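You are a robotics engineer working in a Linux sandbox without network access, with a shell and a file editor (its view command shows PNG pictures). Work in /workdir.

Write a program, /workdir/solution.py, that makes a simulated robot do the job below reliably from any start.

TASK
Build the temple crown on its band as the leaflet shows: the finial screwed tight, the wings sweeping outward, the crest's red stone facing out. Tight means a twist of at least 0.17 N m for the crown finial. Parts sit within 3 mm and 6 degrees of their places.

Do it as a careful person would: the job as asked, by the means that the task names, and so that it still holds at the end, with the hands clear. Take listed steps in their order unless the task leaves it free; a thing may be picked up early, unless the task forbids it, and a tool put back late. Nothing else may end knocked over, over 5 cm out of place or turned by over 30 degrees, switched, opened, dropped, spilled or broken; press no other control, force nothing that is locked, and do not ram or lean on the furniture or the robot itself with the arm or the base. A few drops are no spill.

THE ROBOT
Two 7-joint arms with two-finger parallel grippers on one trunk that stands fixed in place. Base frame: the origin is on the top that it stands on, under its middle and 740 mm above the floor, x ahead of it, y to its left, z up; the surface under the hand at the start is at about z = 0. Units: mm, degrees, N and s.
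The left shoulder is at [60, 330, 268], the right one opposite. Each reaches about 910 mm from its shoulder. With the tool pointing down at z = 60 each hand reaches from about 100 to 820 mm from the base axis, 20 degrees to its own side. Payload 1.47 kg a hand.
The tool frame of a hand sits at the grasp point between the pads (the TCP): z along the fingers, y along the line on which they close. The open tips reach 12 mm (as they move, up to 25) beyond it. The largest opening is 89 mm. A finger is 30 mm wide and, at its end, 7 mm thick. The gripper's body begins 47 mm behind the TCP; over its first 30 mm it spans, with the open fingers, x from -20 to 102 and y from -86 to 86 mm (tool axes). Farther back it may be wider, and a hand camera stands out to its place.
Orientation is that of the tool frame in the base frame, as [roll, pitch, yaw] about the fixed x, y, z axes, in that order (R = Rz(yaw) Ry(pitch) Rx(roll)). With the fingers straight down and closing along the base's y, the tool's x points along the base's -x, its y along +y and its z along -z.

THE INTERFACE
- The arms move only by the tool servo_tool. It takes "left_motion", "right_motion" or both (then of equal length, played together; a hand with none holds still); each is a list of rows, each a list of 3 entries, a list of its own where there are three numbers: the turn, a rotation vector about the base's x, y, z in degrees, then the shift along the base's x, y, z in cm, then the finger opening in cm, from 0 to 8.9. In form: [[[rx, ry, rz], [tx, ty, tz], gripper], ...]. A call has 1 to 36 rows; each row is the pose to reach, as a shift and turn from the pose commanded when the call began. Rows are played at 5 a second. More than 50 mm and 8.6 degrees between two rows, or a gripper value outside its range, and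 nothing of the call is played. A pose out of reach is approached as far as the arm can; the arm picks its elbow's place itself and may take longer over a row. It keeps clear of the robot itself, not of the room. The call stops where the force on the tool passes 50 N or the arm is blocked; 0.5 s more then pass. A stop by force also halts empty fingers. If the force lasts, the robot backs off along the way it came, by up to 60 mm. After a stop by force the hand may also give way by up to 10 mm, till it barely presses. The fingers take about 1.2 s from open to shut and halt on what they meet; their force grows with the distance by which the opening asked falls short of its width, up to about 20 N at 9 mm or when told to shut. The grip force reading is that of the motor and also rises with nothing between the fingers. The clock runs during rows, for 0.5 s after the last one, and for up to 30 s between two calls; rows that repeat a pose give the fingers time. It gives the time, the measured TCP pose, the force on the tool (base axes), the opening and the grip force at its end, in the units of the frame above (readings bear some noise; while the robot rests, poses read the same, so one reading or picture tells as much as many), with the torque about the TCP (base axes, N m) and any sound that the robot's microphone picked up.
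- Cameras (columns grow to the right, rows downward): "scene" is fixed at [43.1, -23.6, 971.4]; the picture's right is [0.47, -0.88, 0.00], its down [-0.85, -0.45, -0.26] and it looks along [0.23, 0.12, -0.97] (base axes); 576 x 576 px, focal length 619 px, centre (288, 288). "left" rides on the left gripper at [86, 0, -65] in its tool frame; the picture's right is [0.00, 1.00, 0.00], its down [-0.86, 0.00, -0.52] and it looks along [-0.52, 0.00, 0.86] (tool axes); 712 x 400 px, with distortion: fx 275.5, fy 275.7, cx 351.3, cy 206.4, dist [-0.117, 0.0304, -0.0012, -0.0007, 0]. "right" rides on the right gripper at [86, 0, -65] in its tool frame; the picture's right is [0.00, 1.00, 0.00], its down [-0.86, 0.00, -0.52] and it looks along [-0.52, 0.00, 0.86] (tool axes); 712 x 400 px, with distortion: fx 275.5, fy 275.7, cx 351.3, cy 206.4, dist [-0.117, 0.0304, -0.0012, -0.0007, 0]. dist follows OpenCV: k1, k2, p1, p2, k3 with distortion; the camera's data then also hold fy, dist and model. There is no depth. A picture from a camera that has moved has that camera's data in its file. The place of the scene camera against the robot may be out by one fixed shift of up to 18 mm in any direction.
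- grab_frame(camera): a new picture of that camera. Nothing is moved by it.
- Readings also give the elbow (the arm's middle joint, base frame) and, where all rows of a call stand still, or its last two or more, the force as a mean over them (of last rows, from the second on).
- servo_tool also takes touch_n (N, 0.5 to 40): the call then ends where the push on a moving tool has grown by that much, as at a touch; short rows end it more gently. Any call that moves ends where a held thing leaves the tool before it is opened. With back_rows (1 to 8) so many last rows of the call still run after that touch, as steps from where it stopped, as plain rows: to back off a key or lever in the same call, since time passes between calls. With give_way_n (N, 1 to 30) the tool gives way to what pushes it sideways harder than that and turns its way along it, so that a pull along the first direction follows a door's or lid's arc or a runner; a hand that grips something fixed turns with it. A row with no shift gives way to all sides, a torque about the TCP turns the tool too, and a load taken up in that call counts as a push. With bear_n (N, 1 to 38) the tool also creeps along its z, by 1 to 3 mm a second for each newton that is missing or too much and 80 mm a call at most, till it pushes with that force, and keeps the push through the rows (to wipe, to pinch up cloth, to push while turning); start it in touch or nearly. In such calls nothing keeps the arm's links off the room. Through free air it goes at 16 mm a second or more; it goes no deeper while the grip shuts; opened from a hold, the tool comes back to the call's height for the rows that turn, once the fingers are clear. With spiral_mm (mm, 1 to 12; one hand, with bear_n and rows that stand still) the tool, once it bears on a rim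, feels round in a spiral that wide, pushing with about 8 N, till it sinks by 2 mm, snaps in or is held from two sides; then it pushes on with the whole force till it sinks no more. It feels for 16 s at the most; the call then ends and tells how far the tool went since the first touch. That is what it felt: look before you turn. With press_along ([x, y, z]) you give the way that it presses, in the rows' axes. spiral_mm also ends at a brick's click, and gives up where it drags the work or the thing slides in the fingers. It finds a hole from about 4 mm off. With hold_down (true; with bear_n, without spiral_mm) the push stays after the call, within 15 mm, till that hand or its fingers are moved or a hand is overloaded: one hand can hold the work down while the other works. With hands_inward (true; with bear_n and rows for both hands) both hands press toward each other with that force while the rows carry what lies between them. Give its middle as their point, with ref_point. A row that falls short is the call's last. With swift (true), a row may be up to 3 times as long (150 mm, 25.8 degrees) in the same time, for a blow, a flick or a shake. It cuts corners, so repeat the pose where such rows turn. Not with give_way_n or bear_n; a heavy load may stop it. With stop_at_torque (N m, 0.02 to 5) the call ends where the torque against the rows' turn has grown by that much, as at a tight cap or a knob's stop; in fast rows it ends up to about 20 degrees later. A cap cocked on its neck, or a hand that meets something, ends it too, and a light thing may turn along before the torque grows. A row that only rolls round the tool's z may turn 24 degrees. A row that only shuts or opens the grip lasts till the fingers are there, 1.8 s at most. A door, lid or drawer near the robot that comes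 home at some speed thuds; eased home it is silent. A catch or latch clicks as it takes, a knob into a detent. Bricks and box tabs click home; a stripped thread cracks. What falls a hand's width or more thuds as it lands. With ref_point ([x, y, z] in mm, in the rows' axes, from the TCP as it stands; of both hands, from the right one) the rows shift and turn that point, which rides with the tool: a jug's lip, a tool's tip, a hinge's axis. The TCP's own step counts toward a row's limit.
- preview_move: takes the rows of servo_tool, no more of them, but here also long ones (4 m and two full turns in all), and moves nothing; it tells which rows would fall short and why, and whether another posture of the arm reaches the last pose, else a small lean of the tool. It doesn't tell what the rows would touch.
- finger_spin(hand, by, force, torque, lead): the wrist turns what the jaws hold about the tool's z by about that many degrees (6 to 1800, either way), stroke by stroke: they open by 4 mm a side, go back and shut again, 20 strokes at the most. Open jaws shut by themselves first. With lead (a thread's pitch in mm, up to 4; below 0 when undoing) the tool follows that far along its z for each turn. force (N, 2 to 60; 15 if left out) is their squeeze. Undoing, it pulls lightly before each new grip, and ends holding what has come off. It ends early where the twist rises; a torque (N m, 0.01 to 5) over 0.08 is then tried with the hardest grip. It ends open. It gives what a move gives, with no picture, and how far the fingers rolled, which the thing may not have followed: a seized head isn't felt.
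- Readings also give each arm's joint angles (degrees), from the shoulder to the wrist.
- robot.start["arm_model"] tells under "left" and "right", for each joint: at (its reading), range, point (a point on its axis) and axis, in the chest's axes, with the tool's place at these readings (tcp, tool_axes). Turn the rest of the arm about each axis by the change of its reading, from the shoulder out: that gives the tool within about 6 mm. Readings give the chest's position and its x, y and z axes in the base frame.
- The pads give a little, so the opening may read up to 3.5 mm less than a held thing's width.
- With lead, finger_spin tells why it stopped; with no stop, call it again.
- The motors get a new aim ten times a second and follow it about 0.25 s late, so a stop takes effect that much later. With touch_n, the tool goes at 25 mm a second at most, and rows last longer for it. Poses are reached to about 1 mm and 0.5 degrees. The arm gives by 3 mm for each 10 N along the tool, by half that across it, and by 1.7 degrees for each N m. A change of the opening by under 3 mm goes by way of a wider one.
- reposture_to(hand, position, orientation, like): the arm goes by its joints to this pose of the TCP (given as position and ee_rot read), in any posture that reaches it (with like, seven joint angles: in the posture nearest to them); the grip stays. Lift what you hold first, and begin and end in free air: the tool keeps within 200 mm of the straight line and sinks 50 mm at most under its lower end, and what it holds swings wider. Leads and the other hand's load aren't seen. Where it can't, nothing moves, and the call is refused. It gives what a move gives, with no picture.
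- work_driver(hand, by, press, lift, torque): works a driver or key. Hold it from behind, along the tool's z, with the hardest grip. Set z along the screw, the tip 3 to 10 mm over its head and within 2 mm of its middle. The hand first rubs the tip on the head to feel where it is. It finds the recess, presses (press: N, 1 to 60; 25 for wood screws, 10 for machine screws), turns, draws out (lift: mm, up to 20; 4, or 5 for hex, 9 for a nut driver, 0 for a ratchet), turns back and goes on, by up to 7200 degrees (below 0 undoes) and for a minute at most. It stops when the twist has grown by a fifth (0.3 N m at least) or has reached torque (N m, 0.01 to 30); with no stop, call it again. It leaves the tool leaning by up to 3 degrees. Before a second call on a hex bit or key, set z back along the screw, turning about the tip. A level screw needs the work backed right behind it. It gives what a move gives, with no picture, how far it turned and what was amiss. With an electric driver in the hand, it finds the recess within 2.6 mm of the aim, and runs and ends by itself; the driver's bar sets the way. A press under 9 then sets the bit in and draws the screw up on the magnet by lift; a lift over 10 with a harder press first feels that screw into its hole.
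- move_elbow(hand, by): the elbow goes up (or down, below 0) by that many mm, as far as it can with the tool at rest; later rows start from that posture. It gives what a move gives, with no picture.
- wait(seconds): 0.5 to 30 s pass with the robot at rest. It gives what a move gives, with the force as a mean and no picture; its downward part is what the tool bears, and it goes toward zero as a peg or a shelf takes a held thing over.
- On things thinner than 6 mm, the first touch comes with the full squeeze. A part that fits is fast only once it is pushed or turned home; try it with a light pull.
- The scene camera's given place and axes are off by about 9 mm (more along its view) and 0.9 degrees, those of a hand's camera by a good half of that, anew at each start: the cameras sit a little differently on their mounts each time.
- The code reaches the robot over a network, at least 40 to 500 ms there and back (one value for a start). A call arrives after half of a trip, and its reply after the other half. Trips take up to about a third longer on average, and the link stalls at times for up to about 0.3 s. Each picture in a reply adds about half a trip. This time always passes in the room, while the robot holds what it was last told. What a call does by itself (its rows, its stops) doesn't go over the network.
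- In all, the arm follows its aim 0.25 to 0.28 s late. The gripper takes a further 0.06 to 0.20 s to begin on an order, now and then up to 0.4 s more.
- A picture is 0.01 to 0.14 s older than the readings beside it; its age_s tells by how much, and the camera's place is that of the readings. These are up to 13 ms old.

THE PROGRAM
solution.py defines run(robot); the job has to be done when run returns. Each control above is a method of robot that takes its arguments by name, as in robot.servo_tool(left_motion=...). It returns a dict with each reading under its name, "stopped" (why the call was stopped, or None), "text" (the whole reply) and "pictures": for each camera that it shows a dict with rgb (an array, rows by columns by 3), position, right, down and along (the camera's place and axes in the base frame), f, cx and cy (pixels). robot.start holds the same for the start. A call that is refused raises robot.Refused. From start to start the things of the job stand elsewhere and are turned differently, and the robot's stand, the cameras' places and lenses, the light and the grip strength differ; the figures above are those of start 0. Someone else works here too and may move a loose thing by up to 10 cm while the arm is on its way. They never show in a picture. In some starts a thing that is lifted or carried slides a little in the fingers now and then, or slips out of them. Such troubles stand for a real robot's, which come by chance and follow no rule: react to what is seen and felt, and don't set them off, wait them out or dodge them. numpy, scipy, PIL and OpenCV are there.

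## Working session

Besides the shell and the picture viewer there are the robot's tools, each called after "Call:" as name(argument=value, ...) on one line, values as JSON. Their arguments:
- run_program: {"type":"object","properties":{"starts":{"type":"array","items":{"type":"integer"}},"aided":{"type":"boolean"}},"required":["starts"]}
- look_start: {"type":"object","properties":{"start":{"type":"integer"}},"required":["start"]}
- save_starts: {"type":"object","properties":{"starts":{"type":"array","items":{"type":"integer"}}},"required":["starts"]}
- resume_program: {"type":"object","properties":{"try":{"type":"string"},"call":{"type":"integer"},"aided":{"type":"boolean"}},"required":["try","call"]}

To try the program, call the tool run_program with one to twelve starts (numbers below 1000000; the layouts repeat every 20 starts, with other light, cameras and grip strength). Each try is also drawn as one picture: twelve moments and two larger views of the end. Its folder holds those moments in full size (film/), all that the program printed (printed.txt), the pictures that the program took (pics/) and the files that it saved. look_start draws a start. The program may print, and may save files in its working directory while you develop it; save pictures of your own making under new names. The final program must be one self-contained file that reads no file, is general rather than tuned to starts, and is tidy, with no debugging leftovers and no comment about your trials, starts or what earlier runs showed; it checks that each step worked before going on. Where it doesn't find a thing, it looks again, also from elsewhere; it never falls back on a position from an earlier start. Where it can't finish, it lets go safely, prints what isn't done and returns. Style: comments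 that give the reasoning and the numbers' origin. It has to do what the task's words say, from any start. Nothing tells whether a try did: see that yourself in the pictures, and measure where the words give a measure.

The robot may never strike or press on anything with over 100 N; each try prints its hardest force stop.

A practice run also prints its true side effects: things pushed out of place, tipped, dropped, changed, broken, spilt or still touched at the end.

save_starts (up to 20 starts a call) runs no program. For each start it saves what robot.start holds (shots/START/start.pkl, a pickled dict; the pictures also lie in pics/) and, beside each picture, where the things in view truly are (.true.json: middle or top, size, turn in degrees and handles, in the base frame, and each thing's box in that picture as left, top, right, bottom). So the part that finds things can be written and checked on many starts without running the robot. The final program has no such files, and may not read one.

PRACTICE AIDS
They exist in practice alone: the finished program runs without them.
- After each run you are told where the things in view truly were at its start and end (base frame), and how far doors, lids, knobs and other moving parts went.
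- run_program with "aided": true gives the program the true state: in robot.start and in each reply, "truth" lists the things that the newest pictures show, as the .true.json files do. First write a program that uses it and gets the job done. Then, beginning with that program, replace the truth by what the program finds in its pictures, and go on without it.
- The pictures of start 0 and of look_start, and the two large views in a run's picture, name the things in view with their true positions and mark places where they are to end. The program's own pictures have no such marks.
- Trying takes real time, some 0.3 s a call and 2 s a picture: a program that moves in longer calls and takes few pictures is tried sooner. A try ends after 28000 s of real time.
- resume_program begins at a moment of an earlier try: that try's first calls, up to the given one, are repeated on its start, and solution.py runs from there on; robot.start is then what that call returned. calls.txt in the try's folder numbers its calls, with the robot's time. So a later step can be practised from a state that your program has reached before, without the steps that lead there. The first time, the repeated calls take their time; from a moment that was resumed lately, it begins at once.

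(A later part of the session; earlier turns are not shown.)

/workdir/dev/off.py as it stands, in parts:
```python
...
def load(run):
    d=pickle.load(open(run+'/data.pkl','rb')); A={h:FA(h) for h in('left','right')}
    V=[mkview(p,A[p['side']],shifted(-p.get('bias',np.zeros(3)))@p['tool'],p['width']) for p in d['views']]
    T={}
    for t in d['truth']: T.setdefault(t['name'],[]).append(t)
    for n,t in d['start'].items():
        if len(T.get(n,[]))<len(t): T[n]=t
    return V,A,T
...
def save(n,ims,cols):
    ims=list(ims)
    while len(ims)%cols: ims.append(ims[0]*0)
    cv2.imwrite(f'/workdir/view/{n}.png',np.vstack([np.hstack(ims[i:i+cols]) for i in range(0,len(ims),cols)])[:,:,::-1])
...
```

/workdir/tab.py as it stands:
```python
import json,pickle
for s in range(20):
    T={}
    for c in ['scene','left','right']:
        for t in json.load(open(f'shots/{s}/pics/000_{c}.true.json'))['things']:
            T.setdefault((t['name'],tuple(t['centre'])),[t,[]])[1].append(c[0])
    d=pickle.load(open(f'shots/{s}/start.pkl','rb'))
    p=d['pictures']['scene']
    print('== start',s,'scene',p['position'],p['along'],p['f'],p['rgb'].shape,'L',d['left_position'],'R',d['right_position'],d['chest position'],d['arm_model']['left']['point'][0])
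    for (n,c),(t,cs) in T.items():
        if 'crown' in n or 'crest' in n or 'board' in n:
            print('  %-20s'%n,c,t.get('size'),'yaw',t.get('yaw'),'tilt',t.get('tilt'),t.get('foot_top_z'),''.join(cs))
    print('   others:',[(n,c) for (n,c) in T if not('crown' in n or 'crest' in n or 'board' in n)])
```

```bash
cd /workdir; cat > dev/v7.py <<'E'
exec(open('/workdir/dev/off.py').read())
ims=[]
for r in('010_start0','010_start2','011_start6','011_start10'):
    V,A,T=load('runs/'+r)
    ims+=[cv2.resize(v.picture['rgb'][::-1,::-1],None,fx=.62,fy=.62,interpolation=cv2.INTER_AREA) for v in V if v.picture['tag']=='over']
save('a',ims,4)
E
python3 dev/v7.py; python3 tab.py | cut -c1-230
```

```text
== start 0 scene [ 43.1 -23.6 971.4] [ 0.2307  0.1218 -0.9654] 619.0 (576, 576, 3) L [382.8, 260.1, 307.5] R [371.4, -124.6, 313.1] [-0.0, 0.2, 267.9] [60.0, 330.0, 0.0]
  bedded crown band    (300.0, 64.0, 85.0) [150.0, 150.0, 146.0] yaw 149.0 tilt 0 [12.0, 158.0] slr
  large crown tier     (276.0, 313.0, 28.0) [56.0, 56.0, 31.0] yaw 8.0 tilt 0 [12.0, 43.0] slr
  medium crown tier    (148.0, 207.0, 21.0) [44.0, 44.0, 27.0] yaw -132.0 tilt 24 [-4.0, 47.0] slr
  small crown tier     (109.0, -74.0, 12.0) [32.0, 32.0, 23.0] yaw -55.0 tilt 180 [0.0, 23.0] slr
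  round crown fan      (355.0, -150.0, 60.0) [82.0, 4.0, 94.0] yaw -90.0 tilt 0 [13.0, 107.0] slr
  leaf crest           (195.0, -150.0, 48.0) [39.0, 4.0, 69.0] yaw -90.0 tilt 0 [13.0, 82.0] slr
  crown wing           (275.0, -105.0, 46.0) [36.0, 4.0, 65.0] yaw -90.0 tilt 0 [13.0, 78.0] slr
  crown wing           (275.0, -205.0, 46.0) [36.0, 4.0, 65.0] yaw -90.0 tilt 0 [13.0, 78.0] slr
  crown finial         (423.0, 228.0, 33.0) [25.0, 25.0, 42.0] yaw 144.0 tilt 0 [12.0, 54.0] slr
  red work board       (320.0, 50.0, 13.0) [640.0, 320.0, 26.0] yaw -90.0 tilt 0 [0.0, 26.0] slr
  crown leaflet        (610.0, 56.0, 133.0) [420.0, 193.0, 265.0] yaw -89.0 tilt 0 [0.0, 265.0] slr
   others: [('blue work t-shirt', (299.0, 490.0, 50.0)), ('yellow polishing cloth', (541.0, 441.0, 20.0)), ('washing basket', (385.0, 494.0, 30.0)), ('folded blue t-shirt', (345.0, -436.0, 29.0)), ('pink polishing cloth', (539.0, 
== start 1 scene [  41.  -167.5  965.5] [ 0.2346  0.1242 -0.9641] 724.8 (576, 576, 3) L [380.6, 91.7, 355.8] R [383.7, -258.9, 334.9] [-0.1, 0.0, 268.1] [60.0, 330.0, 0.0]
  bedded crown band    (245.0, -37.0, 85.0) [150.0, 150.0, 146.0] yaw -80.0 tilt 0 [12.0, 158.0] slr
  large crown tier     (164.0, 199.0, 28.0) [56.0, 56.0, 31.0] yaw -70.0 tilt 0 [12.0, 43.0] slr
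  medium crown tier    (451.0, -14.0, 26.0) [44.0, 44.0, 27.0] yaw -57.0 tilt 0 [12.0, 39.0] slr
  small crown tier     (192.0, -179.0, 24.0) [32.0, 32.0, 23.0] yaw -120.0 tilt 0 [12.0, 35.0] slr
  round crown fan      (355.0, -250.0, 60.0) [82.0, 4.0, 94.0] yaw -90.0 tilt 0 [13.0, 107.0] slr
  leaf crest           (195.0, -250.0, 48.0) [39.0, 4.0, 69.0] yaw -90.0 tilt 0 [13.0, 82.0] slr
  crown wing           (275.0, -205.0, 46.0) [36.0, 4.0, 65.0] yaw -90.0 tilt 0 [13.0, 78.0] slr
  crown wing           (275.0, -305.0, 46.0) [36.0, 4.0, 65.0] yaw -90.0 tilt 0 [13.0, 78.0] slr
  crown finial         (430.0, 226.0, 33.0) [25.0, 25.0, 42.0] yaw -70.0 tilt 0 [12.0, 54.0] slr
  crown leaflet        (623.0, 41.0, 133.0) [420.0, 193.0, 265.0] yaw -90.0 tilt 0 [0.0, 265.0] slr
  red work board       (320.0, -50.0, 13.0) [640.0, 320.0, 26.0] yaw -90.0 tilt 0 [0.0, 26.0] slr
   others: [('folded blue t-shirt', (346.0, -536.0, 29.0)), ('folded blue t-shirt', (359.0, -534.0, 9.0)), ('blue work t-shirt', (299.0, 391.0, 50.0)), ('yellow polishing cloth', (541.0, 341.0, 20.0))]
== start 2 scene [-160.7  370.4  801.8] [ 0.4367 -0.4749 -0.764 ] 645.9 (576, 576, 3) L [374.4, 114.1, 363.6] R [417.0, -200.8, 262.9] [-0.1, 0.0, 268.1] [60.0, 330.0, 0.0]
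  bedded crown band    (207.0, -38.0, 85.0) [150.0, 150.0, 146.0] yaw -60.0 tilt 0 [12.0, 158.0] slr
  large crown tier     (365.0, 97.0, 28.0) [56.0, 56.0, 31.0] yaw 126.0 tilt 0 [12.0, 43.0] slr
  medium crown tier    (148.0, 156.0, 21.0) [44.0, 44.0, 27.0] yaw -65.0 tilt 25 [-4.0, 46.0] slr
  small crown tier     (406.0, 244.0, 24.0) [32.0, 32.0, 23.0] yaw -70.0 tilt 0 [12.0, 35.0] slr
  round crown fan      (355.0, -250.0, 60.0) [82.0, 4.0, 94.0] yaw -90.0 tilt 0 [13.0, 107.0] slr
  leaf crest           (195.0, -250.0, 48.0) [39.0, 4.0, 69.0] yaw -90.0 tilt 0 [13.0, 82.0] slr
  crown wing           (275.0, -205.0, 46.0) [36.0, 4.0, 65.0] yaw -90.0 tilt 0 [13.0, 78.0] slr
  crown wing           (275.0, -305.0, 46.0) [36.0, 4.0, 65.0] yaw -90.0 tilt 0 [13.0, 78.0] slr
  crown finial         (247.0, 197.0, 33.0) [25.0, 25.0, 42.0] yaw -126.0 tilt 0 [12.0, 54.0] slr
  crown leaflet        (602.0, -83.0, 133.0) [420.0, 193.0, 265.0] yaw -92.0 tilt 0 [0.0, 265.0] slr
  red work board       (320.0, -50.0, 13.0) [640.0, 320.0, 26.0] yaw -90.0 tilt 0 [0.0, 26.0] slr
   others: [('folded blue t-shirt', (346.0, -536.0, 29.0)), ('folded blue t-shirt', (359.0, -534.0, 9.0)), ('blue work t-shirt', (299.0, 391.0, 50.0)), ('yellow polishing cloth', (541.0, 341.0, 20.0)), ('washing basket', (385.0, 3
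== start 3 scene [  65.  -212.8  983.2] [ 0.1316  0.2942 -0.9466] 587.9 (576, 576, 3) L [493.3, 310.2, 271.2] R [443.9, -130.2, 292.1] [0.1, -0.1, 267.9] [60.0, 330.0, 0.0]
  bedded crown band    (336.0, 40.0, 85.0) [150.0, 150.0, 146.0] yaw -63.0 tilt 0 [12.0, 158.0] slr
  large crown tier     (278.0, 306.0, 28.0) [56.0, 56.0, 31.0] yaw 24.0 tilt 0 [12.0, 43.0] slr
  medium crown tier    (130.0, 140.0, 14.0) [44.0, 44.0, 27.0] yaw 134.0 tilt 0 [0.0, 27.0] slr
  small crown tier     (268.0, 174.0, 24.0) [32.0, 32.0, 23.0] yaw -172.0 tilt 0 [12.0, 35.0] slr
  round crown fan      (355.0, -150.0, 60.0) [82.0, 4.0, 94.0] yaw -90.0 tilt 0 [13.0, 107.0] slr
  leaf crest           (195.0, -150.0, 48.0) [39.0, 4.0, 69.0] yaw -90.0 tilt 0 [13.0, 82.0] slr
  crown wing           (275.0, -105.0, 46.0) [36.0, 4.0, 65.0] yaw -90.0 tilt 0 [13.0, 78.0] slr
  crown wing           (275.0, -205.0, 46.0) [36.0, 4.0, 65.0] yaw -90.0 tilt 0 [13.0, 78.0] slr
  crown finial         (418.0, 216.0, 33.0) [25.0, 25.0, 42.0] yaw -21.0 tilt 0 [12.0, 54.0] slr
  crown leaflet        (610.0, -25.0, 133.0) [420.0, 193.0, 265.0] yaw -90.0 tilt 0 [0.0, 265.0] slr
  red work board       (320.0, 50.0, 13.0) [640.0, 320.0, 26.0] yaw -90.0 tilt 0 [0.0, 26.0] slr
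   others: [('yellow polishing cloth', (541.0, 441.0, 20.0)), ('washing basket', (385.0, 494.0, 30.0)), ('pink polishing cloth', (539.0, 544.0, 27.0)), ('blue work t-shirt', (299.0, 490.0, 50.0)), ('folded blue t-shirt', (345.0, -
== start 4 scene [ -99.7 -437.7  790.4] [ 0.4219  0.4984 -0.7573] 635.9 (576, 576, 3) L [462.0, 28.8, 324.4] R [383.3, -259.4, 294.4] [0.0, -0.0, 268.0] [60.0, 330.0, 0.0]
  bedded crown band    (198.0, -62.0, 85.0) [150.0, 150.0, 146.0] yaw 123.0 tilt 0 [12.0, 158.0] slr
  large crown tier     (130.0, 145.0, 16.0) [56.0, 56.0, 31.0] yaw 55.0 tilt 0 [0.0, 31.0] slr
  medium crown tier    (394.0, -16.0, 26.0) [44.0, 44.0, 27.0] yaw -17.0 tilt 0 [12.0, 39.0] slr
  small crown tier     (417.0, 132.0, 24.0) [32.0, 32.0, 23.0] yaw -150.0 tilt 0 [12.0, 35.0] slr
  round crown fan      (355.0, -250.0, 60.0) [82.0, 4.0, 94.0] yaw -90.0 tilt 0 [13.0, 107.0] slr
  leaf crest           (195.0, -250.0, 48.0) [39.0, 4.0, 69.0] yaw -90.0 tilt 0 [13.0, 82.0] slr
  crown wing           (275.0, -205.0, 46.0) [36.0, 4.0, 65.0] yaw -90.0 tilt 0 [13.0, 78.0] slr
  crown wing           (275.0, -305.0, 46.0) [36.0, 4.0, 65.0] yaw -90.0 tilt 0 [13.0, 78.0] slr
  crown finial         (253.0, 182.0, 33.0) [25.0, 25.0, 42.0] yaw -147.0 tilt 0 [12.0, 54.0] slr
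  crown leaflet        (606.0, -92.0, 133.0) [420.0, 193.0, 265.0] yaw -93.0 tilt 0 [0.0, 265.0] slr
  red work board       (320.0, -50.0, 13.0) [640.0, 320.0, 26.0] yaw -90.0 tilt 0 [0.0, 26.0] slr
   others: [('folded blue t-shirt', (346.0, -536.0, 29.0)), ('folded blue t-shirt', (359.0, -534.0, 9.0)), ('yellow polishing cloth', (541.0, 341.0, 20.0))]
== start 5 scene [-136.9  337.7  838.5] [ 0.4292 -0.4627 -0.7757] 682.2 (576, 576, 3) L [382.6, 83.4, 298.9] R [468.9, -338.2, 278.0] [0.1, -0.1, 268.0] [60.0, 330.0, 0.0]
  bedded crown band    (246.0, -83.0, 85.0) [150.0, 150.0, 146.0] yaw 14.0 tilt 0 [12.0, 158.0] slr
  large crown tier     (371.0, 109.0, 28.0) [56.0, 56.0, 31.0] yaw 168.0 tilt 0 [12.0, 43.0] slr
  medium crown tier    (147.0, 90.0, 21.0) [44.0, 44.0, 27.0] yaw -22.0 tilt 24 [-3.0, 45.0] slr
  small crown tier     (363.0, 215.0, 24.0) [32.0, 32.0, 23.0] yaw -86.0 tilt 0 [12.0, 35.0] slr
  round crown fan      (355.0, -250.0, 60.0) [82.0, 4.0, 94.0] yaw -90.0 tilt 0 [13.0, 107.0] slr
  leaf crest           (195.0, -250.0, 48.0) [39.0, 4.0, 69.0] yaw -90.0 tilt 0 [13.0, 82.0] slr
  crown wing           (275.0, -205.0, 46.0) [36.0, 4.0, 65.0] yaw -90.0 tilt 0 [13.0, 78.0] slr
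  crown wing           (275.0, -305.0, 46.0) [36.0, 4.0, 65.0] yaw -90.0 tilt 0 [13.0, 78.0] slr
  crown finial         (191.0, 157.0, 33.0) [25.0, 25.0, 42.0] yaw -82.0 tilt 0 [12.0, 54.0] slr
  crown leaflet        (598.0, -15.0, 133.0) [420.0, 193.0, 265.0] yaw -90.0 tilt 0 [0.0, 265.0] slr
  red work board       (320.0, -50.0, 13.0) [640.0, 320.0, 26.0] yaw -90.0 tilt 0 [0.0, 26.0] slr
   others: [('folded blue t-shirt', (346.0, -536.0, 29.0)), ('folded blue t-shirt', (359.0, -534.0, 9.0)), ('blue work t-shirt', (299.0, 391.0, 50.0)), ('yellow polishing cloth', (541.0, 341.0, 20.0)), ('washing basket', (385.0, 3
== start 6 scene [  38.9   -1.5 1045.5] [ 0.1686 -0.0526 -0.9843] 591.4 (576, 576, 3) L [386.7, 60.4, 311.2] R [298.5, -651.8, 281.5] [0.1, 0.2, 268.0] [60.0, 330.0, 0.0]
  bedded crown band    (311.0, -62.0, 85.0) [150.0, 150.0, 146.0] yaw -68.0 tilt 0 [12.0, 158.0] slr
  large crown tier     (131.0, -102.0, 21.0) [56.0, 56.0, 31.0] yaw 8.0 tilt 13 [-1.0, 43.0] slr
  medium crown tier    (134.0, 59.0, 14.0) [44.0, 44.0, 27.0] yaw -57.0 tilt 0 [0.0, 27.0] slr
  small crown tier     (315.0, 126.0, 24.0) [32.0, 32.0, 23.0] yaw 134.0 tilt 0 [12.0, 35.0] slr
  round crown fan      (355.0, -250.0, 60.0) [82.0, 4.0, 94.0] yaw -90.0 tilt 0 [13.0, 107.0] slr
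  leaf crest           (195.0, -250.0, 48.0) [39.0, 4.0, 69.0] yaw -90.0 tilt 0 [13.0, 82.0] slr
  crown wing           (275.0, -205.0, 46.0) [36.0, 4.0, 65.0] yaw -90.0 tilt 0 [13.0, 78.0] slr
  crown wing           (275.0, -305.0, 46.0) [36.0, 4.0, 65.0] yaw -90.0 tilt 0 [13.0, 78.0] slr
  crown finial         (235.0, 220.0, 33.0) [25.0, 25.0, 42.0] yaw -94.0 tilt 0 [12.0, 54.0] slr
  red work board       (320.0, -50.0, 13.0) [640.0, 320.0, 26.0] yaw -90.0 tilt 0 [0.0, 26.0] slr
  crown leaflet        (601.0, -105.0, 133.0) [420.0, 193.0, 265.0] yaw -90.0 tilt 0 [0.0, 265.0] slr
   others: [('folded blue t-shirt', (345.0, -536.0, 29.0)), ('folded blue t-shirt', (359.0, -534.0, 9.0)), ('yellow polishing cloth', (541.0, 341.0, 20.0)), ('blue work t-shirt', (299.0, 390.0, 50.0)), ('washing basket', (385.0, 3
== start 7 scene [101.3 -10.1 999.8] [ 0.0895 -0.0492 -0.9948] 549.6 (576, 576, 3) L [447.4, 117.9, 285.6] R [404.0, -225.7, 298.3] [-0.0, 0.0, 267.9] [60.0, 330.0, 0.0]
  bedded crown band    (260.0, -50.0, 85.0) [150.0, 150.0, 146.0] yaw -90.0 tilt 0 [12.0, 158.0] slr
  large crown tier     (445.0, -58.0, 28.0) [56.0, 56.0, 31.0] yaw 45.0 tilt 0 [12.0, 43.0] slr
  medium crown tier    (137.0, 101.0, 14.0) [44.0, 44.0, 27.0] yaw 62.0 tilt 0 [0.0, 27.0] slr
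  small crown tier     (352.0, 63.0, 24.0) [32.0, 32.0, 23.0] yaw 156.0 tilt 0 [12.0, 35.0] slr
  round crown fan      (355.0, -250.0, 60.0) [82.0, 4.0, 94.0] yaw -90.0 tilt 0 [13.0, 107.0] slr
  leaf crest           (195.0, -250.0, 48.0) [39.0, 4.0, 69.0] yaw -90.0 tilt 0 [13.0, 82.0] slr
  crown wing           (275.0, -205.0, 46.0) [36.0, 4.0, 65.0] yaw -90.0 tilt 0 [13.0, 78.0] slr
  crown wing           (275.0, -305.0, 46.0) [36.0, 4.0, 65.0] yaw -90.0 tilt 0 [13.0, 78.0] slr
  crown finial         (163.0, 236.0, 33.0) [25.0, 25.0, 42.0] yaw -48.0 tilt 0 [12.0, 54.0] slr
  crown leaflet        (604.0, 3.0, 133.0) [420.0, 193.0, 265.0] yaw -89.0 tilt 0 [0.0, 265.0] slr
  red work board       (320.0, -50.0, 13.0) [640.0, 320.0, 26.0] yaw -90.0 tilt 0 [0.0, 26.0] slr
   others: [('yellow polishing cloth', (541.0, 341.0, 20.0)), ('washing basket', (385.0, 394.0, 30.0)), ('blue work t-shirt', (299.0, 391.0, 50.0)), ('folded blue t-shirt', (346.0, -536.0, 29.0)), ('folded blue t-shirt', (359.0, -
== start 8 scene [-101.4  314.4  844. ] [ 0.4219 -0.3701 -0.8276] 621.0 (576, 576, 3) L [410.3, 214.2, 328.3] R [362.8, -147.6, 344.9] [-0.1, -0.0, 267.9] [60.0, 330.0, 0.0]
  bedded crown band    (190.0, 10.0, 85.0) [150.0, 150.0, 146.0] yaw 34.0 tilt 0 [12.0, 158.0] slr
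  large crown tier     (399.0, 5.0, 28.0) [56.0, 56.0, 31.0] yaw -59.0 tilt 0 [12.0, 43.0] slr
  medium crown tier    (213.0, 165.0, 26.0) [44.0, 44.0, 27.0] yaw -36.0 tilt 0 [12.0, 39.0] slr
  small crown tier     (310.0, -131.0, 24.0) [32.0, 32.0, 23.0] yaw -170.0 tilt 0 [12.0, 35.0] slr
  round crown fan      (355.0, -200.0, 60.0) [82.0, 4.0, 94.0] yaw -90.0 tilt 0 [13.0, 107.0] slr
  leaf crest           (195.0, -200.0, 48.0) [39.0, 4.0, 69.0] yaw -90.0 tilt 0 [13.0, 82.0] slr
  crown wing           (275.0, -155.0, 46.0) [36.0, 4.0, 65.0] yaw -90.0 tilt 0 [13.0, 78.0] slr
  crown wing           (275.0, -255.0, 46.0) [36.0, 4.0, 65.0] yaw -90.0 tilt 0 [13.0, 78.0] slr
  crown finial         (438.0, 168.0, 33.0) [25.0, 25.0, 42.0] yaw -87.0 tilt 0 [12.0, 54.0] slr
  crown leaflet        (594.0, 17.0, 133.0) [420.0, 193.0, 265.0] yaw -90.0 tilt 0 [0.0, 265.0] slr
  red work board       (320.0, 0.0, 13.0) [640.0, 320.0, 26.0] yaw -90.0 tilt 0 [0.0, 26.0] slr
   others: [('yellow polishing cloth', (541.0, 391.0, 20.0)), ('blue work t-shirt', (299.0, 441.0, 50.0)), ('washing basket', (385.0, 444.0, 30.0)), ('pink polishing cloth', (539.0, 495.0, 27.0))]
== start 9 scene [-46.  200.4 956.8] [ 0.2962 -0.2277 -0.9276] 675.0 (576, 576, 3) L [439.0, 146.1, 269.9] R [347.5, -180.5, 339.0] [-0.1, -0.1, 268.1] [60.0, 330.0, 0.0]
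  bedded crown band    (272.0, 46.0, 85.0) [150.0, 150.0, 146.0] yaw -5.0 tilt 0 [12.0, 158.0] slr
  large crown tier     (426.0, -91.0, 28.0) [56.0, 56.0, 31.0] yaw 133.0 tilt 0 [12.0, 43.0] slr
  medium crown tier    (123.0, 46.0, 14.0) [44.0, 44.0, 27.0] yaw -59.0 tilt 0 [0.0, 27.0] slr
  small crown tier     (392.0, 119.0, 24.0) [32.0, 32.0, 23.0] yaw 94.0 tilt 0 [12.0, 35.0] slr
  round crown fan      (355.0, -200.0, 60.0) [82.0, 4.0, 94.0] yaw -90.0 tilt 0 [13.0, 107.0] slr
  leaf crest           (195.0, -200.0, 48.0) [39.0, 4.0, 69.0] yaw -90.0 tilt 0 [13.0, 82.0] slr
  crown wing           (275.0, -155.0, 46.0) [36.0, 4.0, 65.0] yaw -90.0 tilt 0 [13.0, 78.0] slr
  crown wing           (275.0, -255.0, 46.0) [36.0, 4.0, 65.0] yaw -90.0 tilt 0 [13.0, 78.0] slr
  crown finial         (266.0, 245.0, 33.0) [25.0, 25.0, 42.0] yaw -132.0 tilt 0 [12.0, 54.0] slr
  crown leaflet        (603.0, 37.0, 133.0) [420.0, 193.0, 265.0] yaw -91.0 tilt 0 [0.0, 265.0] slr
  red work board       (320.0, 0.0, 13.0) [640.0, 320.0, 26.0] yaw -90.0 tilt 0 [0.0, 26.0] slr
   others: [('yellow polishing cloth', (541.0, 391.0, 20.0)), ('washing basket', (385.0, 444.0, 30.0)), ('blue work t-shirt', (299.0, 440.0, 50.0)), ('folded blue t-shirt', (345.0, -486.0, 29.0)), ('pink polishing cloth', (539.0, 
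== start 10 scene [119.1 662.2 585.6] [ 0.2139 -0.7983 -0.5629] 634.5 (576, 576, 3) L [410.1, 214.3, 265.0] R [363.2, -146.4, 316.5] [-0.1, 0.1, 268.0] [60.0, 330.0, 0.0]
  bedded crown band    (372.0, 6.0, 85.0) [150.0, 150.0, 146.0] yaw -179.0 tilt 0 [12.0, 158.0] slr
  large crown tier     (139.0, 110.0, 22.0) [56.0, 56.0, 31.0] yaw 175.0 tilt 16 [-1.0, 45.0] slr
  medium crown tier    (340.0, 170.0, 26.0) [44.0, 44.0, 27.0] yaw -141.0 tilt 0 [12.0, 39.0] slr
  small crown tier     (395.0, 274.0, 24.0) [32.0, 32.0, 23.0] yaw 45.0 tilt 0 [12.0, 35.0] slr
  round crown fan      (355.0, -150.0, 60.0) [82.0, 4.0, 94.0] yaw -90.0 tilt 0 [13.0, 107.0] slr
  leaf crest           (195.0, -150.0, 48.0) [39.0, 4.0, 69.0] yaw -90.0 tilt 0 [13.0, 82.0] slr
  crown wing           (275.0, -105.0, 46.0) [36.0, 4.0, 65.0] yaw -90.0 tilt 0 [13.0, 78.0] slr
  crown wing           (275.0, -205.0, 46.0) [36.0, 4.0, 65.0] yaw -90.0 tilt 0 [13.0, 78.0] slr
  crown finial         (251.0, 131.0, 33.0) [25.0, 25.0, 42.0] yaw -36.0 tilt 0 [12.0, 54.0] slr
  crown leaflet        (603.0, 52.0, 133.0) [420.0, 193.0, 265.0] yaw -89.0 tilt 0 [0.0, 265.0] slr
  red work board       (320.0, 50.0, 13.0) [640.0, 320.0, 26.0] yaw -90.0 tilt 0 [0.0, 26.0] slr
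   others: [('yellow polishing cloth', (541.0, 441.0, 20.0)), ('blue work t-shirt', (299.0, 491.0, 50.0)), ('washing basket', (385.0, 494.0, 30.0)), ('folded blue t-shirt', (346.0, -436.0, 29.0)), ('folded blue t-shirt', (359.0, -
== start 11 scene [  55.1 -152.5  985. ] [ 0.2024  0.0728 -0.9766] 575.8 (576, 576, 3) L [316.7, 48.9, 372.6] R [388.1, -251.8, 316.9] [-0.2, 0.0, 267.9] [60.0, 330.0, 0.0]
  bedded crown band    (167.0, -112.0, 85.0) [150.0, 150.0, 146.0] yaw -105.0 tilt 0 [12.0, 158.0] slr
  large crown tier     (350.0, -127.0, 28.0) [56.0, 56.0, 31.0] yaw 7.0 tilt 0 [12.0, 43.0] slr
  medium crown tier    (124.0, 46.0, 14.0) [44.0, 44.0, 27.0] yaw -126.0 tilt 0 [0.0, 27.0] slr
  small crown tier     (177.0, 173.0, 24.0) [32.0, 32.0, 23.0] yaw -9.0 tilt 0 [12.0, 35.0] slr
  round crown fan      (355.0, -250.0, 60.0) [82.0, 4.0, 94.0] yaw -90.0 tilt 0 [13.0, 107.0] slr
  leaf crest           (195.0, -250.0, 48.0) [39.0, 4.0, 69.0] yaw -90.0 tilt 0 [13.0, 82.0] slr
  crown wing           (275.0, -205.0, 46.0) [36.0, 4.0, 65.0] yaw -90.0 tilt 0 [13.0, 78.0] slr
  crown wing           (275.0, -305.0, 46.0) [36.0, 4.0, 65.0] yaw -90.0 tilt 0 [13.0, 78.0] slr
  crown finial         (398.0, 241.0, 33.0) [25.0, 25.0, 42.0] yaw -104.0 tilt 0 [12.0, 54.0] slr
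  red work board       (320.0, -50.0, 13.0) [640.0, 320.0, 26.0] yaw -90.0 tilt 0 [0.0, 26.0] slr
  crown leaflet        (608.0, -37.0, 133.0) [420.0, 193.0, 265.0] yaw -88.0 tilt 0 [0.0, 265.0] slr
   others: [('folded blue t-shirt', (346.0, -536.0, 29.0)), ('folded blue t-shirt', (359.0, -534.0, 9.0))]
== start 12 scene [ 31.  596.4 645.7] [ 0.3656 -0.652  -0.6643] 791.3 (576, 576, 3) L [447.8, 116.7, 287.3] R [343.9, -186.9, 343.8] [0.1, 0.1, 268.0] [60.0, 330.0, 0.0]
  bedded crown band    (222.0, -73.0, 85.0) [150.0, 150.0, 146.0] yaw 104.0 tilt 0 [12.0, 158.0] slr
  large crown tier     (415.0, 93.0, 28.0) [56.0, 56.0, 31.0] yaw 179.0 tilt 0 [12.0, 43.0] slr
  medium crown tier    (389.0, 230.0, 26.0) [44.0, 44.0, 27.0] yaw 116.0 tilt 0 [12.0, 39.0] slr
  small crown tier     (412.0, -42.0, 24.0) [32.0, 32.0, 23.0] yaw -118.0 tilt 0 [12.0, 35.0] slr
  round crown fan      (355.0, -250.0, 60.0) [82.0, 4.0, 94.0] yaw -90.0 tilt 0 [13.0, 107.0] slr
  leaf crest           (195.0, -250.0, 48.0) [39.0, 4.0, 69.0] yaw -90.0 tilt 0 [13.0, 82.0] slr
  crown wing           (275.0, -205.0, 46.0) [36.0, 4.0, 65.0] yaw -90.0 tilt 0 [13.0, 78.0] slr
  crown wing           (275.0, -305.0, 46.0) [36.0, 4.0, 65.0] yaw -90.0 tilt 0 [13.0, 78.0] slr
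  crown finial         (427.0, 155.0, 33.0) [25.0, 25.0, 42.0] yaw -88.0 tilt 0 [12.0, 54.0] slr
  crown leaflet        (609.0, -100.0, 133.0) [420.0, 193.0, 265.0] yaw -91.0 tilt 0 [0.0, 265.0] slr
  red work board       (320.0, -50.0, 13.0) [640.0, 320.0, 26.0] yaw -90.0 tilt 0 [0.0, 26.0] slr
   others: [('yellow polishing cloth', (541.0, 341.0, 20.0)), ('washing basket', (385.0, 394.0, 30.0)), ('blue work t-shirt', (299.0, 390.0, 50.0)), ('pink polishing cloth', (539.0, 444.0, 27.0))]
== start 13 scene [-141.  -302.4  848.5] [ 0.4715  0.3672 -0.8018] 726.1 (576, 576, 3) L [438.4, 147.9, 263.5] R [345.4, -184.6, 340.1] [0.0, -0.0, 268.0] [60.0, 330.0, 0.0]
  bedded crown band    (184.0, -17.0, 85.0) [150.0, 150.0, 146.0] yaw 16.0 tilt 0 [12.0, 158.0] slr
  large crown tier     (406.0, 166.0, 28.0) [56.0, 56.0, 31.0] yaw 82.0 tilt 0 [12.0, 43.0] slr
  medium crown tier    (415.0, -59.0, 26.0) [44.0, 44.0, 27.0] yaw -84.0 tilt 0 [12.0, 39.0] slr
  small crown tier     (123.0, 145.0, 12.0) [32.0, 32.0, 23.0] yaw 81.0 tilt 0 [0.0, 23.0] slr
  round crown fan      (355.0, -200.0, 60.0) [82.0, 4.0, 94.0] yaw -90.0 tilt 0 [13.0, 107.0] slr
  leaf crest           (195.0, -200.0, 48.0) [39.0, 4.0, 69.0] yaw -90.0 tilt 0 [13.0, 82.0] slr
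  crown wing           (275.0, -155.0, 46.0) [36.0, 4.0, 65.0] yaw -90.0 tilt 0 [13.0, 78.0] slr
  crown wing           (275.0, -255.0, 46.0) [36.0, 4.0, 65.0] yaw -90.0 tilt 0 [13.0, 78.0] slr
  crown finial         (244.0, 298.0, 33.0) [25.0, 25.0, 42.0] yaw 106.0 tilt 0 [12.0, 54.0] slr
  red work board       (320.0, 0.0, 13.0) [640.0, 320.0, 26.0] yaw -90.0 tilt 0 [0.0, 26.0] slr
  crown leaflet        (600.0, -69.0, 133.0) [420.0, 193.0, 265.0] yaw -92.0 tilt 0 [0.0, 265.0] slr
   others: [('yellow polishing cloth', (541.0, 391.0, 20.0)), ('washing basket', (385.0, 444.0, 30.0)), ('blue work t-shirt', (299.0, 440.0, 50.0)), ('pink polishing cloth', (539.0, 494.0, 27.0)), ('folded blue t-shirt', (345.0, -
== start 14 scene [-82.3  -1.2 761.2] [ 0.4592 -0.0069 -0.8883] 266.2 (576, 576, 3) L [438.4, 148.1, 291.1] R [408.6, -217.6, 268.5] [-0.2, 0.1, 268.0] [60.0, 330.0, 0.0]
  bedded crown band    (380.0, 137.0, 85.0) [150.0, 150.0, 146.0] yaw 171.0 tilt 0 [12.0, 158.0] slr
  large crown tier     (169.0, 182.0, 28.0) [56.0, 56.0, 31.0] yaw -163.0 tilt 0 [12.0, 43.0] slr
  medium crown tier    (440.0, 5.0, 26.0) [44.0, 44.0, 27.0] yaw 65.0 tilt 0 [12.0, 39.0] slr
  small crown tier     (102.0, -97.0, 12.0) [32.0, 32.0, 23.0] yaw 53.0 tilt 0 [0.0, 23.0] slr
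  round crown fan      (355.0, -250.0, 60.0) [82.0, 4.0, 94.0] yaw -90.0 tilt 0 [13.0, 107.0] slr
  leaf crest           (195.0, -250.0, 48.0) [39.0, 4.0, 69.0] yaw -90.0 tilt 0 [13.0, 82.0] slr
  crown wing           (275.0, -205.0, 46.0) [36.0, 4.0, 65.0] yaw -90.0 tilt 0 [13.0, 78.0] slr
  crown wing           (275.0, -305.0, 46.0) [36.0, 4.0, 65.0] yaw -90.0 tilt 0 [13.0, 78.0] slr
  crown finial         (122.0, 109.0, 21.0) [25.0, 25.0, 42.0] yaw -67.0 tilt 0 [0.0, 42.0] slr
  crown leaflet        (610.0, -16.0, 133.0) [420.0, 193.0, 265.0] yaw -87.0 tilt 0 [0.0, 265.0] slr
  red work board       (320.0, -50.0, 13.0) [640.0, 320.0, 26.0] yaw -90.0 tilt 0 [0.0, 26.0] slr
   others: [('yellow polishing cloth', (541.0, 341.0, 20.0)), ('blue work t-shirt', (299.0, 391.0, 50.0)), ('washing basket', (385.0, 394.0, 30.0)), ('folded blue t-shirt', (346.0, -536.0, 29.0)), ('pink polishing cloth', (539.0, 
== start 15 scene [ 121.8 -788.2  416.3] [ 0.2429  0.9106 -0.3345] 758.1 (576, 576, 3) L [388.4, 50.2, 282.7] R [332.2, -207.0, 347.6] [-0.1, 0.0, 268.0] [60.0, 330.0, 0.0]
  bedded crown band    (163.0, -89.0, 85.0) [150.0, 150.0, 146.0] yaw -178.0 tilt 0 [12.0, 158.0] slr
  large crown tier     (452.0, -55.0, 28.0) [56.0, 56.0, 31.0] yaw 61.0 tilt 0 [12.0, 43.0] slr
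  medium crown tier    (329.0, 217.0, 26.0) [44.0, 44.0, 27.0] yaw -80.0 tilt 0 [12.0, 39.0] slr
  small crown tier     (231.0, 245.0, 24.0) [32.0, 32.0, 23.0] yaw 57.0 tilt 0 [12.0, 35.0] slr
  round crown fan      (355.0, -250.0, 60.0) [82.0, 4.0, 94.0] yaw -90.0 tilt 0 [13.0, 107.0] slr
  leaf crest           (195.0, -250.0, 48.0) [39.0, 4.0, 69.0] yaw -90.0 tilt 0 [13.0, 82.0] slr
  crown wing           (275.0, -205.0, 46.0) [36.0, 4.0, 65.0] yaw -90.0 tilt 0 [13.0, 78.0] slr
  crown wing           (275.0, -305.0, 46.0) [36.0, 4.0, 65.0] yaw -90.0 tilt 0 [13.0, 78.0] slr
  crown finial         (275.0, 111.0, 33.0) [25.0, 25.0, 42.0] yaw -103.0 tilt 0 [12.0, 54.0] slr
  red work board       (320.0, -50.0, 13.0) [640.0, 320.0, 26.0] yaw -90.0 tilt 0 [0.0, 26.0] slr
  crown leaflet        (612.0, -29.0, 133.0) [420.0, 193.0, 265.0] yaw -88.0 tilt 0 [0.0, 265.0] slr
   others: [('yellow polishing cloth', (541.0, 341.0, 20.0)), ('blue work t-shirt', (299.0, 391.0, 50.0)), ('washing basket', (385.0, 394.0, 30.0))]
== start 16 scene [ -33.2   90.4 1280.5] [ 0.2632 -0.1275 -0.9563] 791.3 (576, 576, 3) L [490.1, 86.1, 303.3] R [450.9, -355.0, 283.8] [-0.2, 0.0, 268.0] [60.0, 330.0, 0.0]
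  bedded crown band    (382.0, -89.0, 85.0) [150.0, 150.0, 146.0] yaw 80.0 tilt 0 [12.0, 158.0] slr
  large crown tier     (163.0, -74.0, 28.0) [56.0, 56.0, 31.0] yaw -96.0 tilt 0 [12.0, 43.0] slr
  medium crown tier    (274.0, 41.0, 26.0) [44.0, 44.0, 27.0] yaw -99.0 tilt 0 [12.0, 39.0] slr
  small crown tier     (426.0, 201.0, 24.0) [32.0, 32.0, 23.0] yaw -7.0 tilt 0 [12.0, 35.0] slr
  round crown fan      (355.0, -250.0, 60.0) [82.0, 4.0, 94.0] yaw -90.0 tilt 0 [13.0, 107.0] slr
  leaf crest           (195.0, -250.0, 48.0) [39.0, 4.0, 69.0] yaw -90.0 tilt 0 [13.0, 82.0] slr
  crown wing           (275.0, -205.0, 46.0) [36.0, 4.0, 65.0] yaw -90.0 tilt 0 [13.0, 78.0] slr
  crown wing           (275.0, -305.0, 46.0) [36.0, 4.0, 65.0] yaw -90.0 tilt 0 [13.0, 78.0] slr
  crown finial         (244.0, 188.0, 33.0) [25.0, 25.0, 42.0] yaw -157.0 tilt 0 [12.0, 54.0] slr
  crown leaflet        (611.0, -21.0, 133.0) [420.0, 193.0, 265.0] yaw -89.0 tilt 0 [0.0, 265.0] slr
  red work board       (320.0, -50.0, 13.0) [640.0, 320.0, 26.0] yaw -90.0 tilt 0 [0.0, 26.0] slr
   others: [('folded blue t-shirt', (345.0, -536.0, 29.0)), ('folded blue t-shirt', (359.0, -534.0, 9.0)), ('yellow polishing cloth', (541.0, 341.0, 20.0)), ('washing basket', (385.0, 394.0, 30.0)), ('blue work t-shirt', (299.0, 3
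== start 17 scene [ 68.7  67.  964.8] [ 0.1871 -0.1963 -0.9625] 542.9 (576, 576, 3) L [462.7, 9.7, 321.8] R [404.6, -496.9, 302.4] [0.1, -0.0, 268.1] [60.0, 330.0, 0.0]
  bedded crown band    (379.0, -162.0, 85.0) [150.0, 150.0, 146.0] yaw 64.0 tilt 0 [12.0, 158.0] slr
  large crown tier     (450.0, -5.0, 28.0) [56.0, 56.0, 31.0] yaw 124.0 tilt 0 [12.0, 43.0] slr
  medium crown tier    (125.0, 18.0, 14.0) [44.0, 44.0, 27.0] yaw 125.0 tilt 0 [0.0, 27.0] slr
  small crown tier     (204.0, -192.0, 24.0) [32.0, 32.0, 23.0] yaw -64.0 tilt 0 [12.0, 35.0] slr
  round crown fan      (355.0, -350.0, 60.0) [82.0, 4.0, 94.0] yaw -90.0 tilt 0 [13.0, 107.0] slr
  leaf crest           (195.0, -350.0, 48.0) [39.0, 4.0, 69.0] yaw -90.0 tilt 0 [13.0, 82.0] slr
  crown wing           (275.0, -305.0, 46.0) [36.0, 4.0, 65.0] yaw -90.0 tilt 0 [13.0, 78.0] slr
  crown wing           (275.0, -405.0, 46.0) [36.0, 4.0, 65.0] yaw -90.0 tilt 0 [13.0, 78.0] slr
  crown finial         (280.0, 115.0, 33.0) [25.0, 25.0, 42.0] yaw -168.0 tilt 0 [12.0, 54.0] slr
  crown leaflet        (610.0, -157.0, 133.0) [420.0, 193.0, 265.0] yaw -91.0 tilt 0 [0.0, 265.0] slr
  red work board       (320.0, -150.0, 13.0) [640.0, 320.0, 26.0] yaw -90.0 tilt 0 [0.0, 26.0] slr
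   others: [('folded blue t-shirt', (345.0, -636.0, 29.0)), ('folded blue t-shirt', (359.0, -634.0, 9.0)), ('yellow polishing cloth', (541.0, 241.0, 20.0)), ('washing basket', (385.0, 294.0, 30.0)), ('blue work t-shirt', (299.0, 2
== start 18 scene [-82.8   8.3 761.2] [ 0.4565  0.0491 -0.8884] 281.3 (576, 576, 3) L [430.1, 171.2, 278.4] R [429.7, -172.2, 269.5] [-0.0, 0.1, 267.9] [60.0, 330.0, 0.0]
  bedded crown band    (370.0, 37.0, 85.0) [150.0, 150.0, 146.0] yaw -85.0 tilt 0 [12.0, 158.0] slr
  large crown tier     (385.0, 291.0, 28.0) [56.0, 56.0, 31.0] yaw -156.0 tilt 0 [12.0, 43.0] slr
  medium crown tier    (168.0, 56.0, 26.0) [44.0, 44.0, 27.0] yaw -14.0 tilt 0 [12.0, 39.0] slr
  small crown tier     (115.0, -102.0, 12.0) [32.0, 32.0, 23.0] yaw 92.0 tilt 0 [0.0, 23.0] slr
  round crown fan      (355.0, -150.0, 60.0) [82.0, 4.0, 94.0] yaw -90.0 tilt 0 [13.0, 107.0] slr
  leaf crest           (195.0, -150.0, 48.0) [39.0, 4.0, 69.0] yaw -90.0 tilt 0 [13.0, 82.0] slr
  crown wing           (275.0, -105.0, 46.0) [36.0, 4.0, 65.0] yaw -90.0 tilt 0 [13.0, 78.0] slr
  crown wing           (275.0, -205.0, 46.0) [36.0, 4.0, 65.0] yaw -90.0 tilt 0 [13.0, 78.0] slr
  crown finial         (132.0, 150.0, 21.0) [25.0, 25.0, 42.0] yaw -27.0 tilt 0 [0.0, 42.0] slr
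  crown leaflet        (618.0, 57.0, 133.0) [420.0, 193.0, 265.0] yaw -91.0 tilt 0 [0.0, 265.0] slr
  red work board       (320.0, 50.0, 13.0) [640.0, 320.0, 26.0] yaw -90.0 tilt 0 [0.0, 26.0] slr
   others: [('folded blue t-shirt', (346.0, -436.0, 29.0)), ('folded blue t-shirt', (359.0, -434.0, 9.0)), ('yellow polishing cloth', (541.0, 441.0, 20.0)), ('blue work t-shirt', (299.0, 491.0, 50.0)), ('washing basket', (385.0, 4
== start 19 scene [  76.5   65.7 1029.4] [ 0.1495 -0.1675 -0.9745] 565.1 (576, 576, 3) L [385.8, 67.7, 336.0] R [280.8, -664.2, 295.1] [0.1, -0.0, 268.0] [60.0, 330.0, 0.0]
  bedded crown band    (342.0, -89.0, 85.0) [150.0, 150.0, 146.0] yaw 104.0 tilt 0 [12.0, 158.0] slr
  large crown tier     (133.0, 9.0, 22.0) [56.0, 56.0, 31.0] yaw 170.0 tilt 13 [-1.0, 44.0] slr
  medium crown tier    (230.0, 157.0, 26.0) [44.0, 44.0, 27.0] yaw 47.0 tilt 0 [12.0, 39.0] slr
  small crown tier     (341.0, -228.0, 24.0) [32.0, 32.0, 23.0] yaw -96.0 tilt 0 [12.0, 35.0] slr
  round crown fan      (355.0, -300.0, 60.0) [82.0, 4.0, 94.0] yaw -90.0 tilt 0 [13.0, 107.0] slr
  leaf crest           (195.0, -300.0, 48.0) [39.0, 4.0, 69.0] yaw -90.0 tilt 0 [13.0, 82.0] slr
  crown wing           (275.0, -255.0, 46.0) [36.0, 4.0, 65.0] yaw -90.0 tilt 0 [13.0, 78.0] slr
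  crown wing           (275.0, -355.0, 46.0) [36.0, 4.0, 65.0] yaw -90.0 tilt 0 [13.0, 78.0] slr
  crown finial         (294.0, 132.0, 33.0) [25.0, 25.0, 42.0] yaw 81.0 tilt 0 [12.0, 54.0] slr
  red work board       (320.0, -100.0, 13.0) [640.0, 320.0, 26.0] yaw -90.0 tilt 0 [0.0, 26.0] slr
  crown leaflet        (608.0, -179.0, 133.0) [420.0, 193.0, 265.0] yaw -90.0 tilt 0 [0.0, 265.0] slr
   others: [('folded blue t-shirt', (345.0, -586.0, 29.0)), ('folded blue t-shirt', (359.0, -584.0, 9.0)), ('blue work t-shirt', (299.0, 340.0, 50.0)), ('yellow polishing cloth', (541.0, 291.0, 20.0)), ('washing basket', (385.0, 3
```

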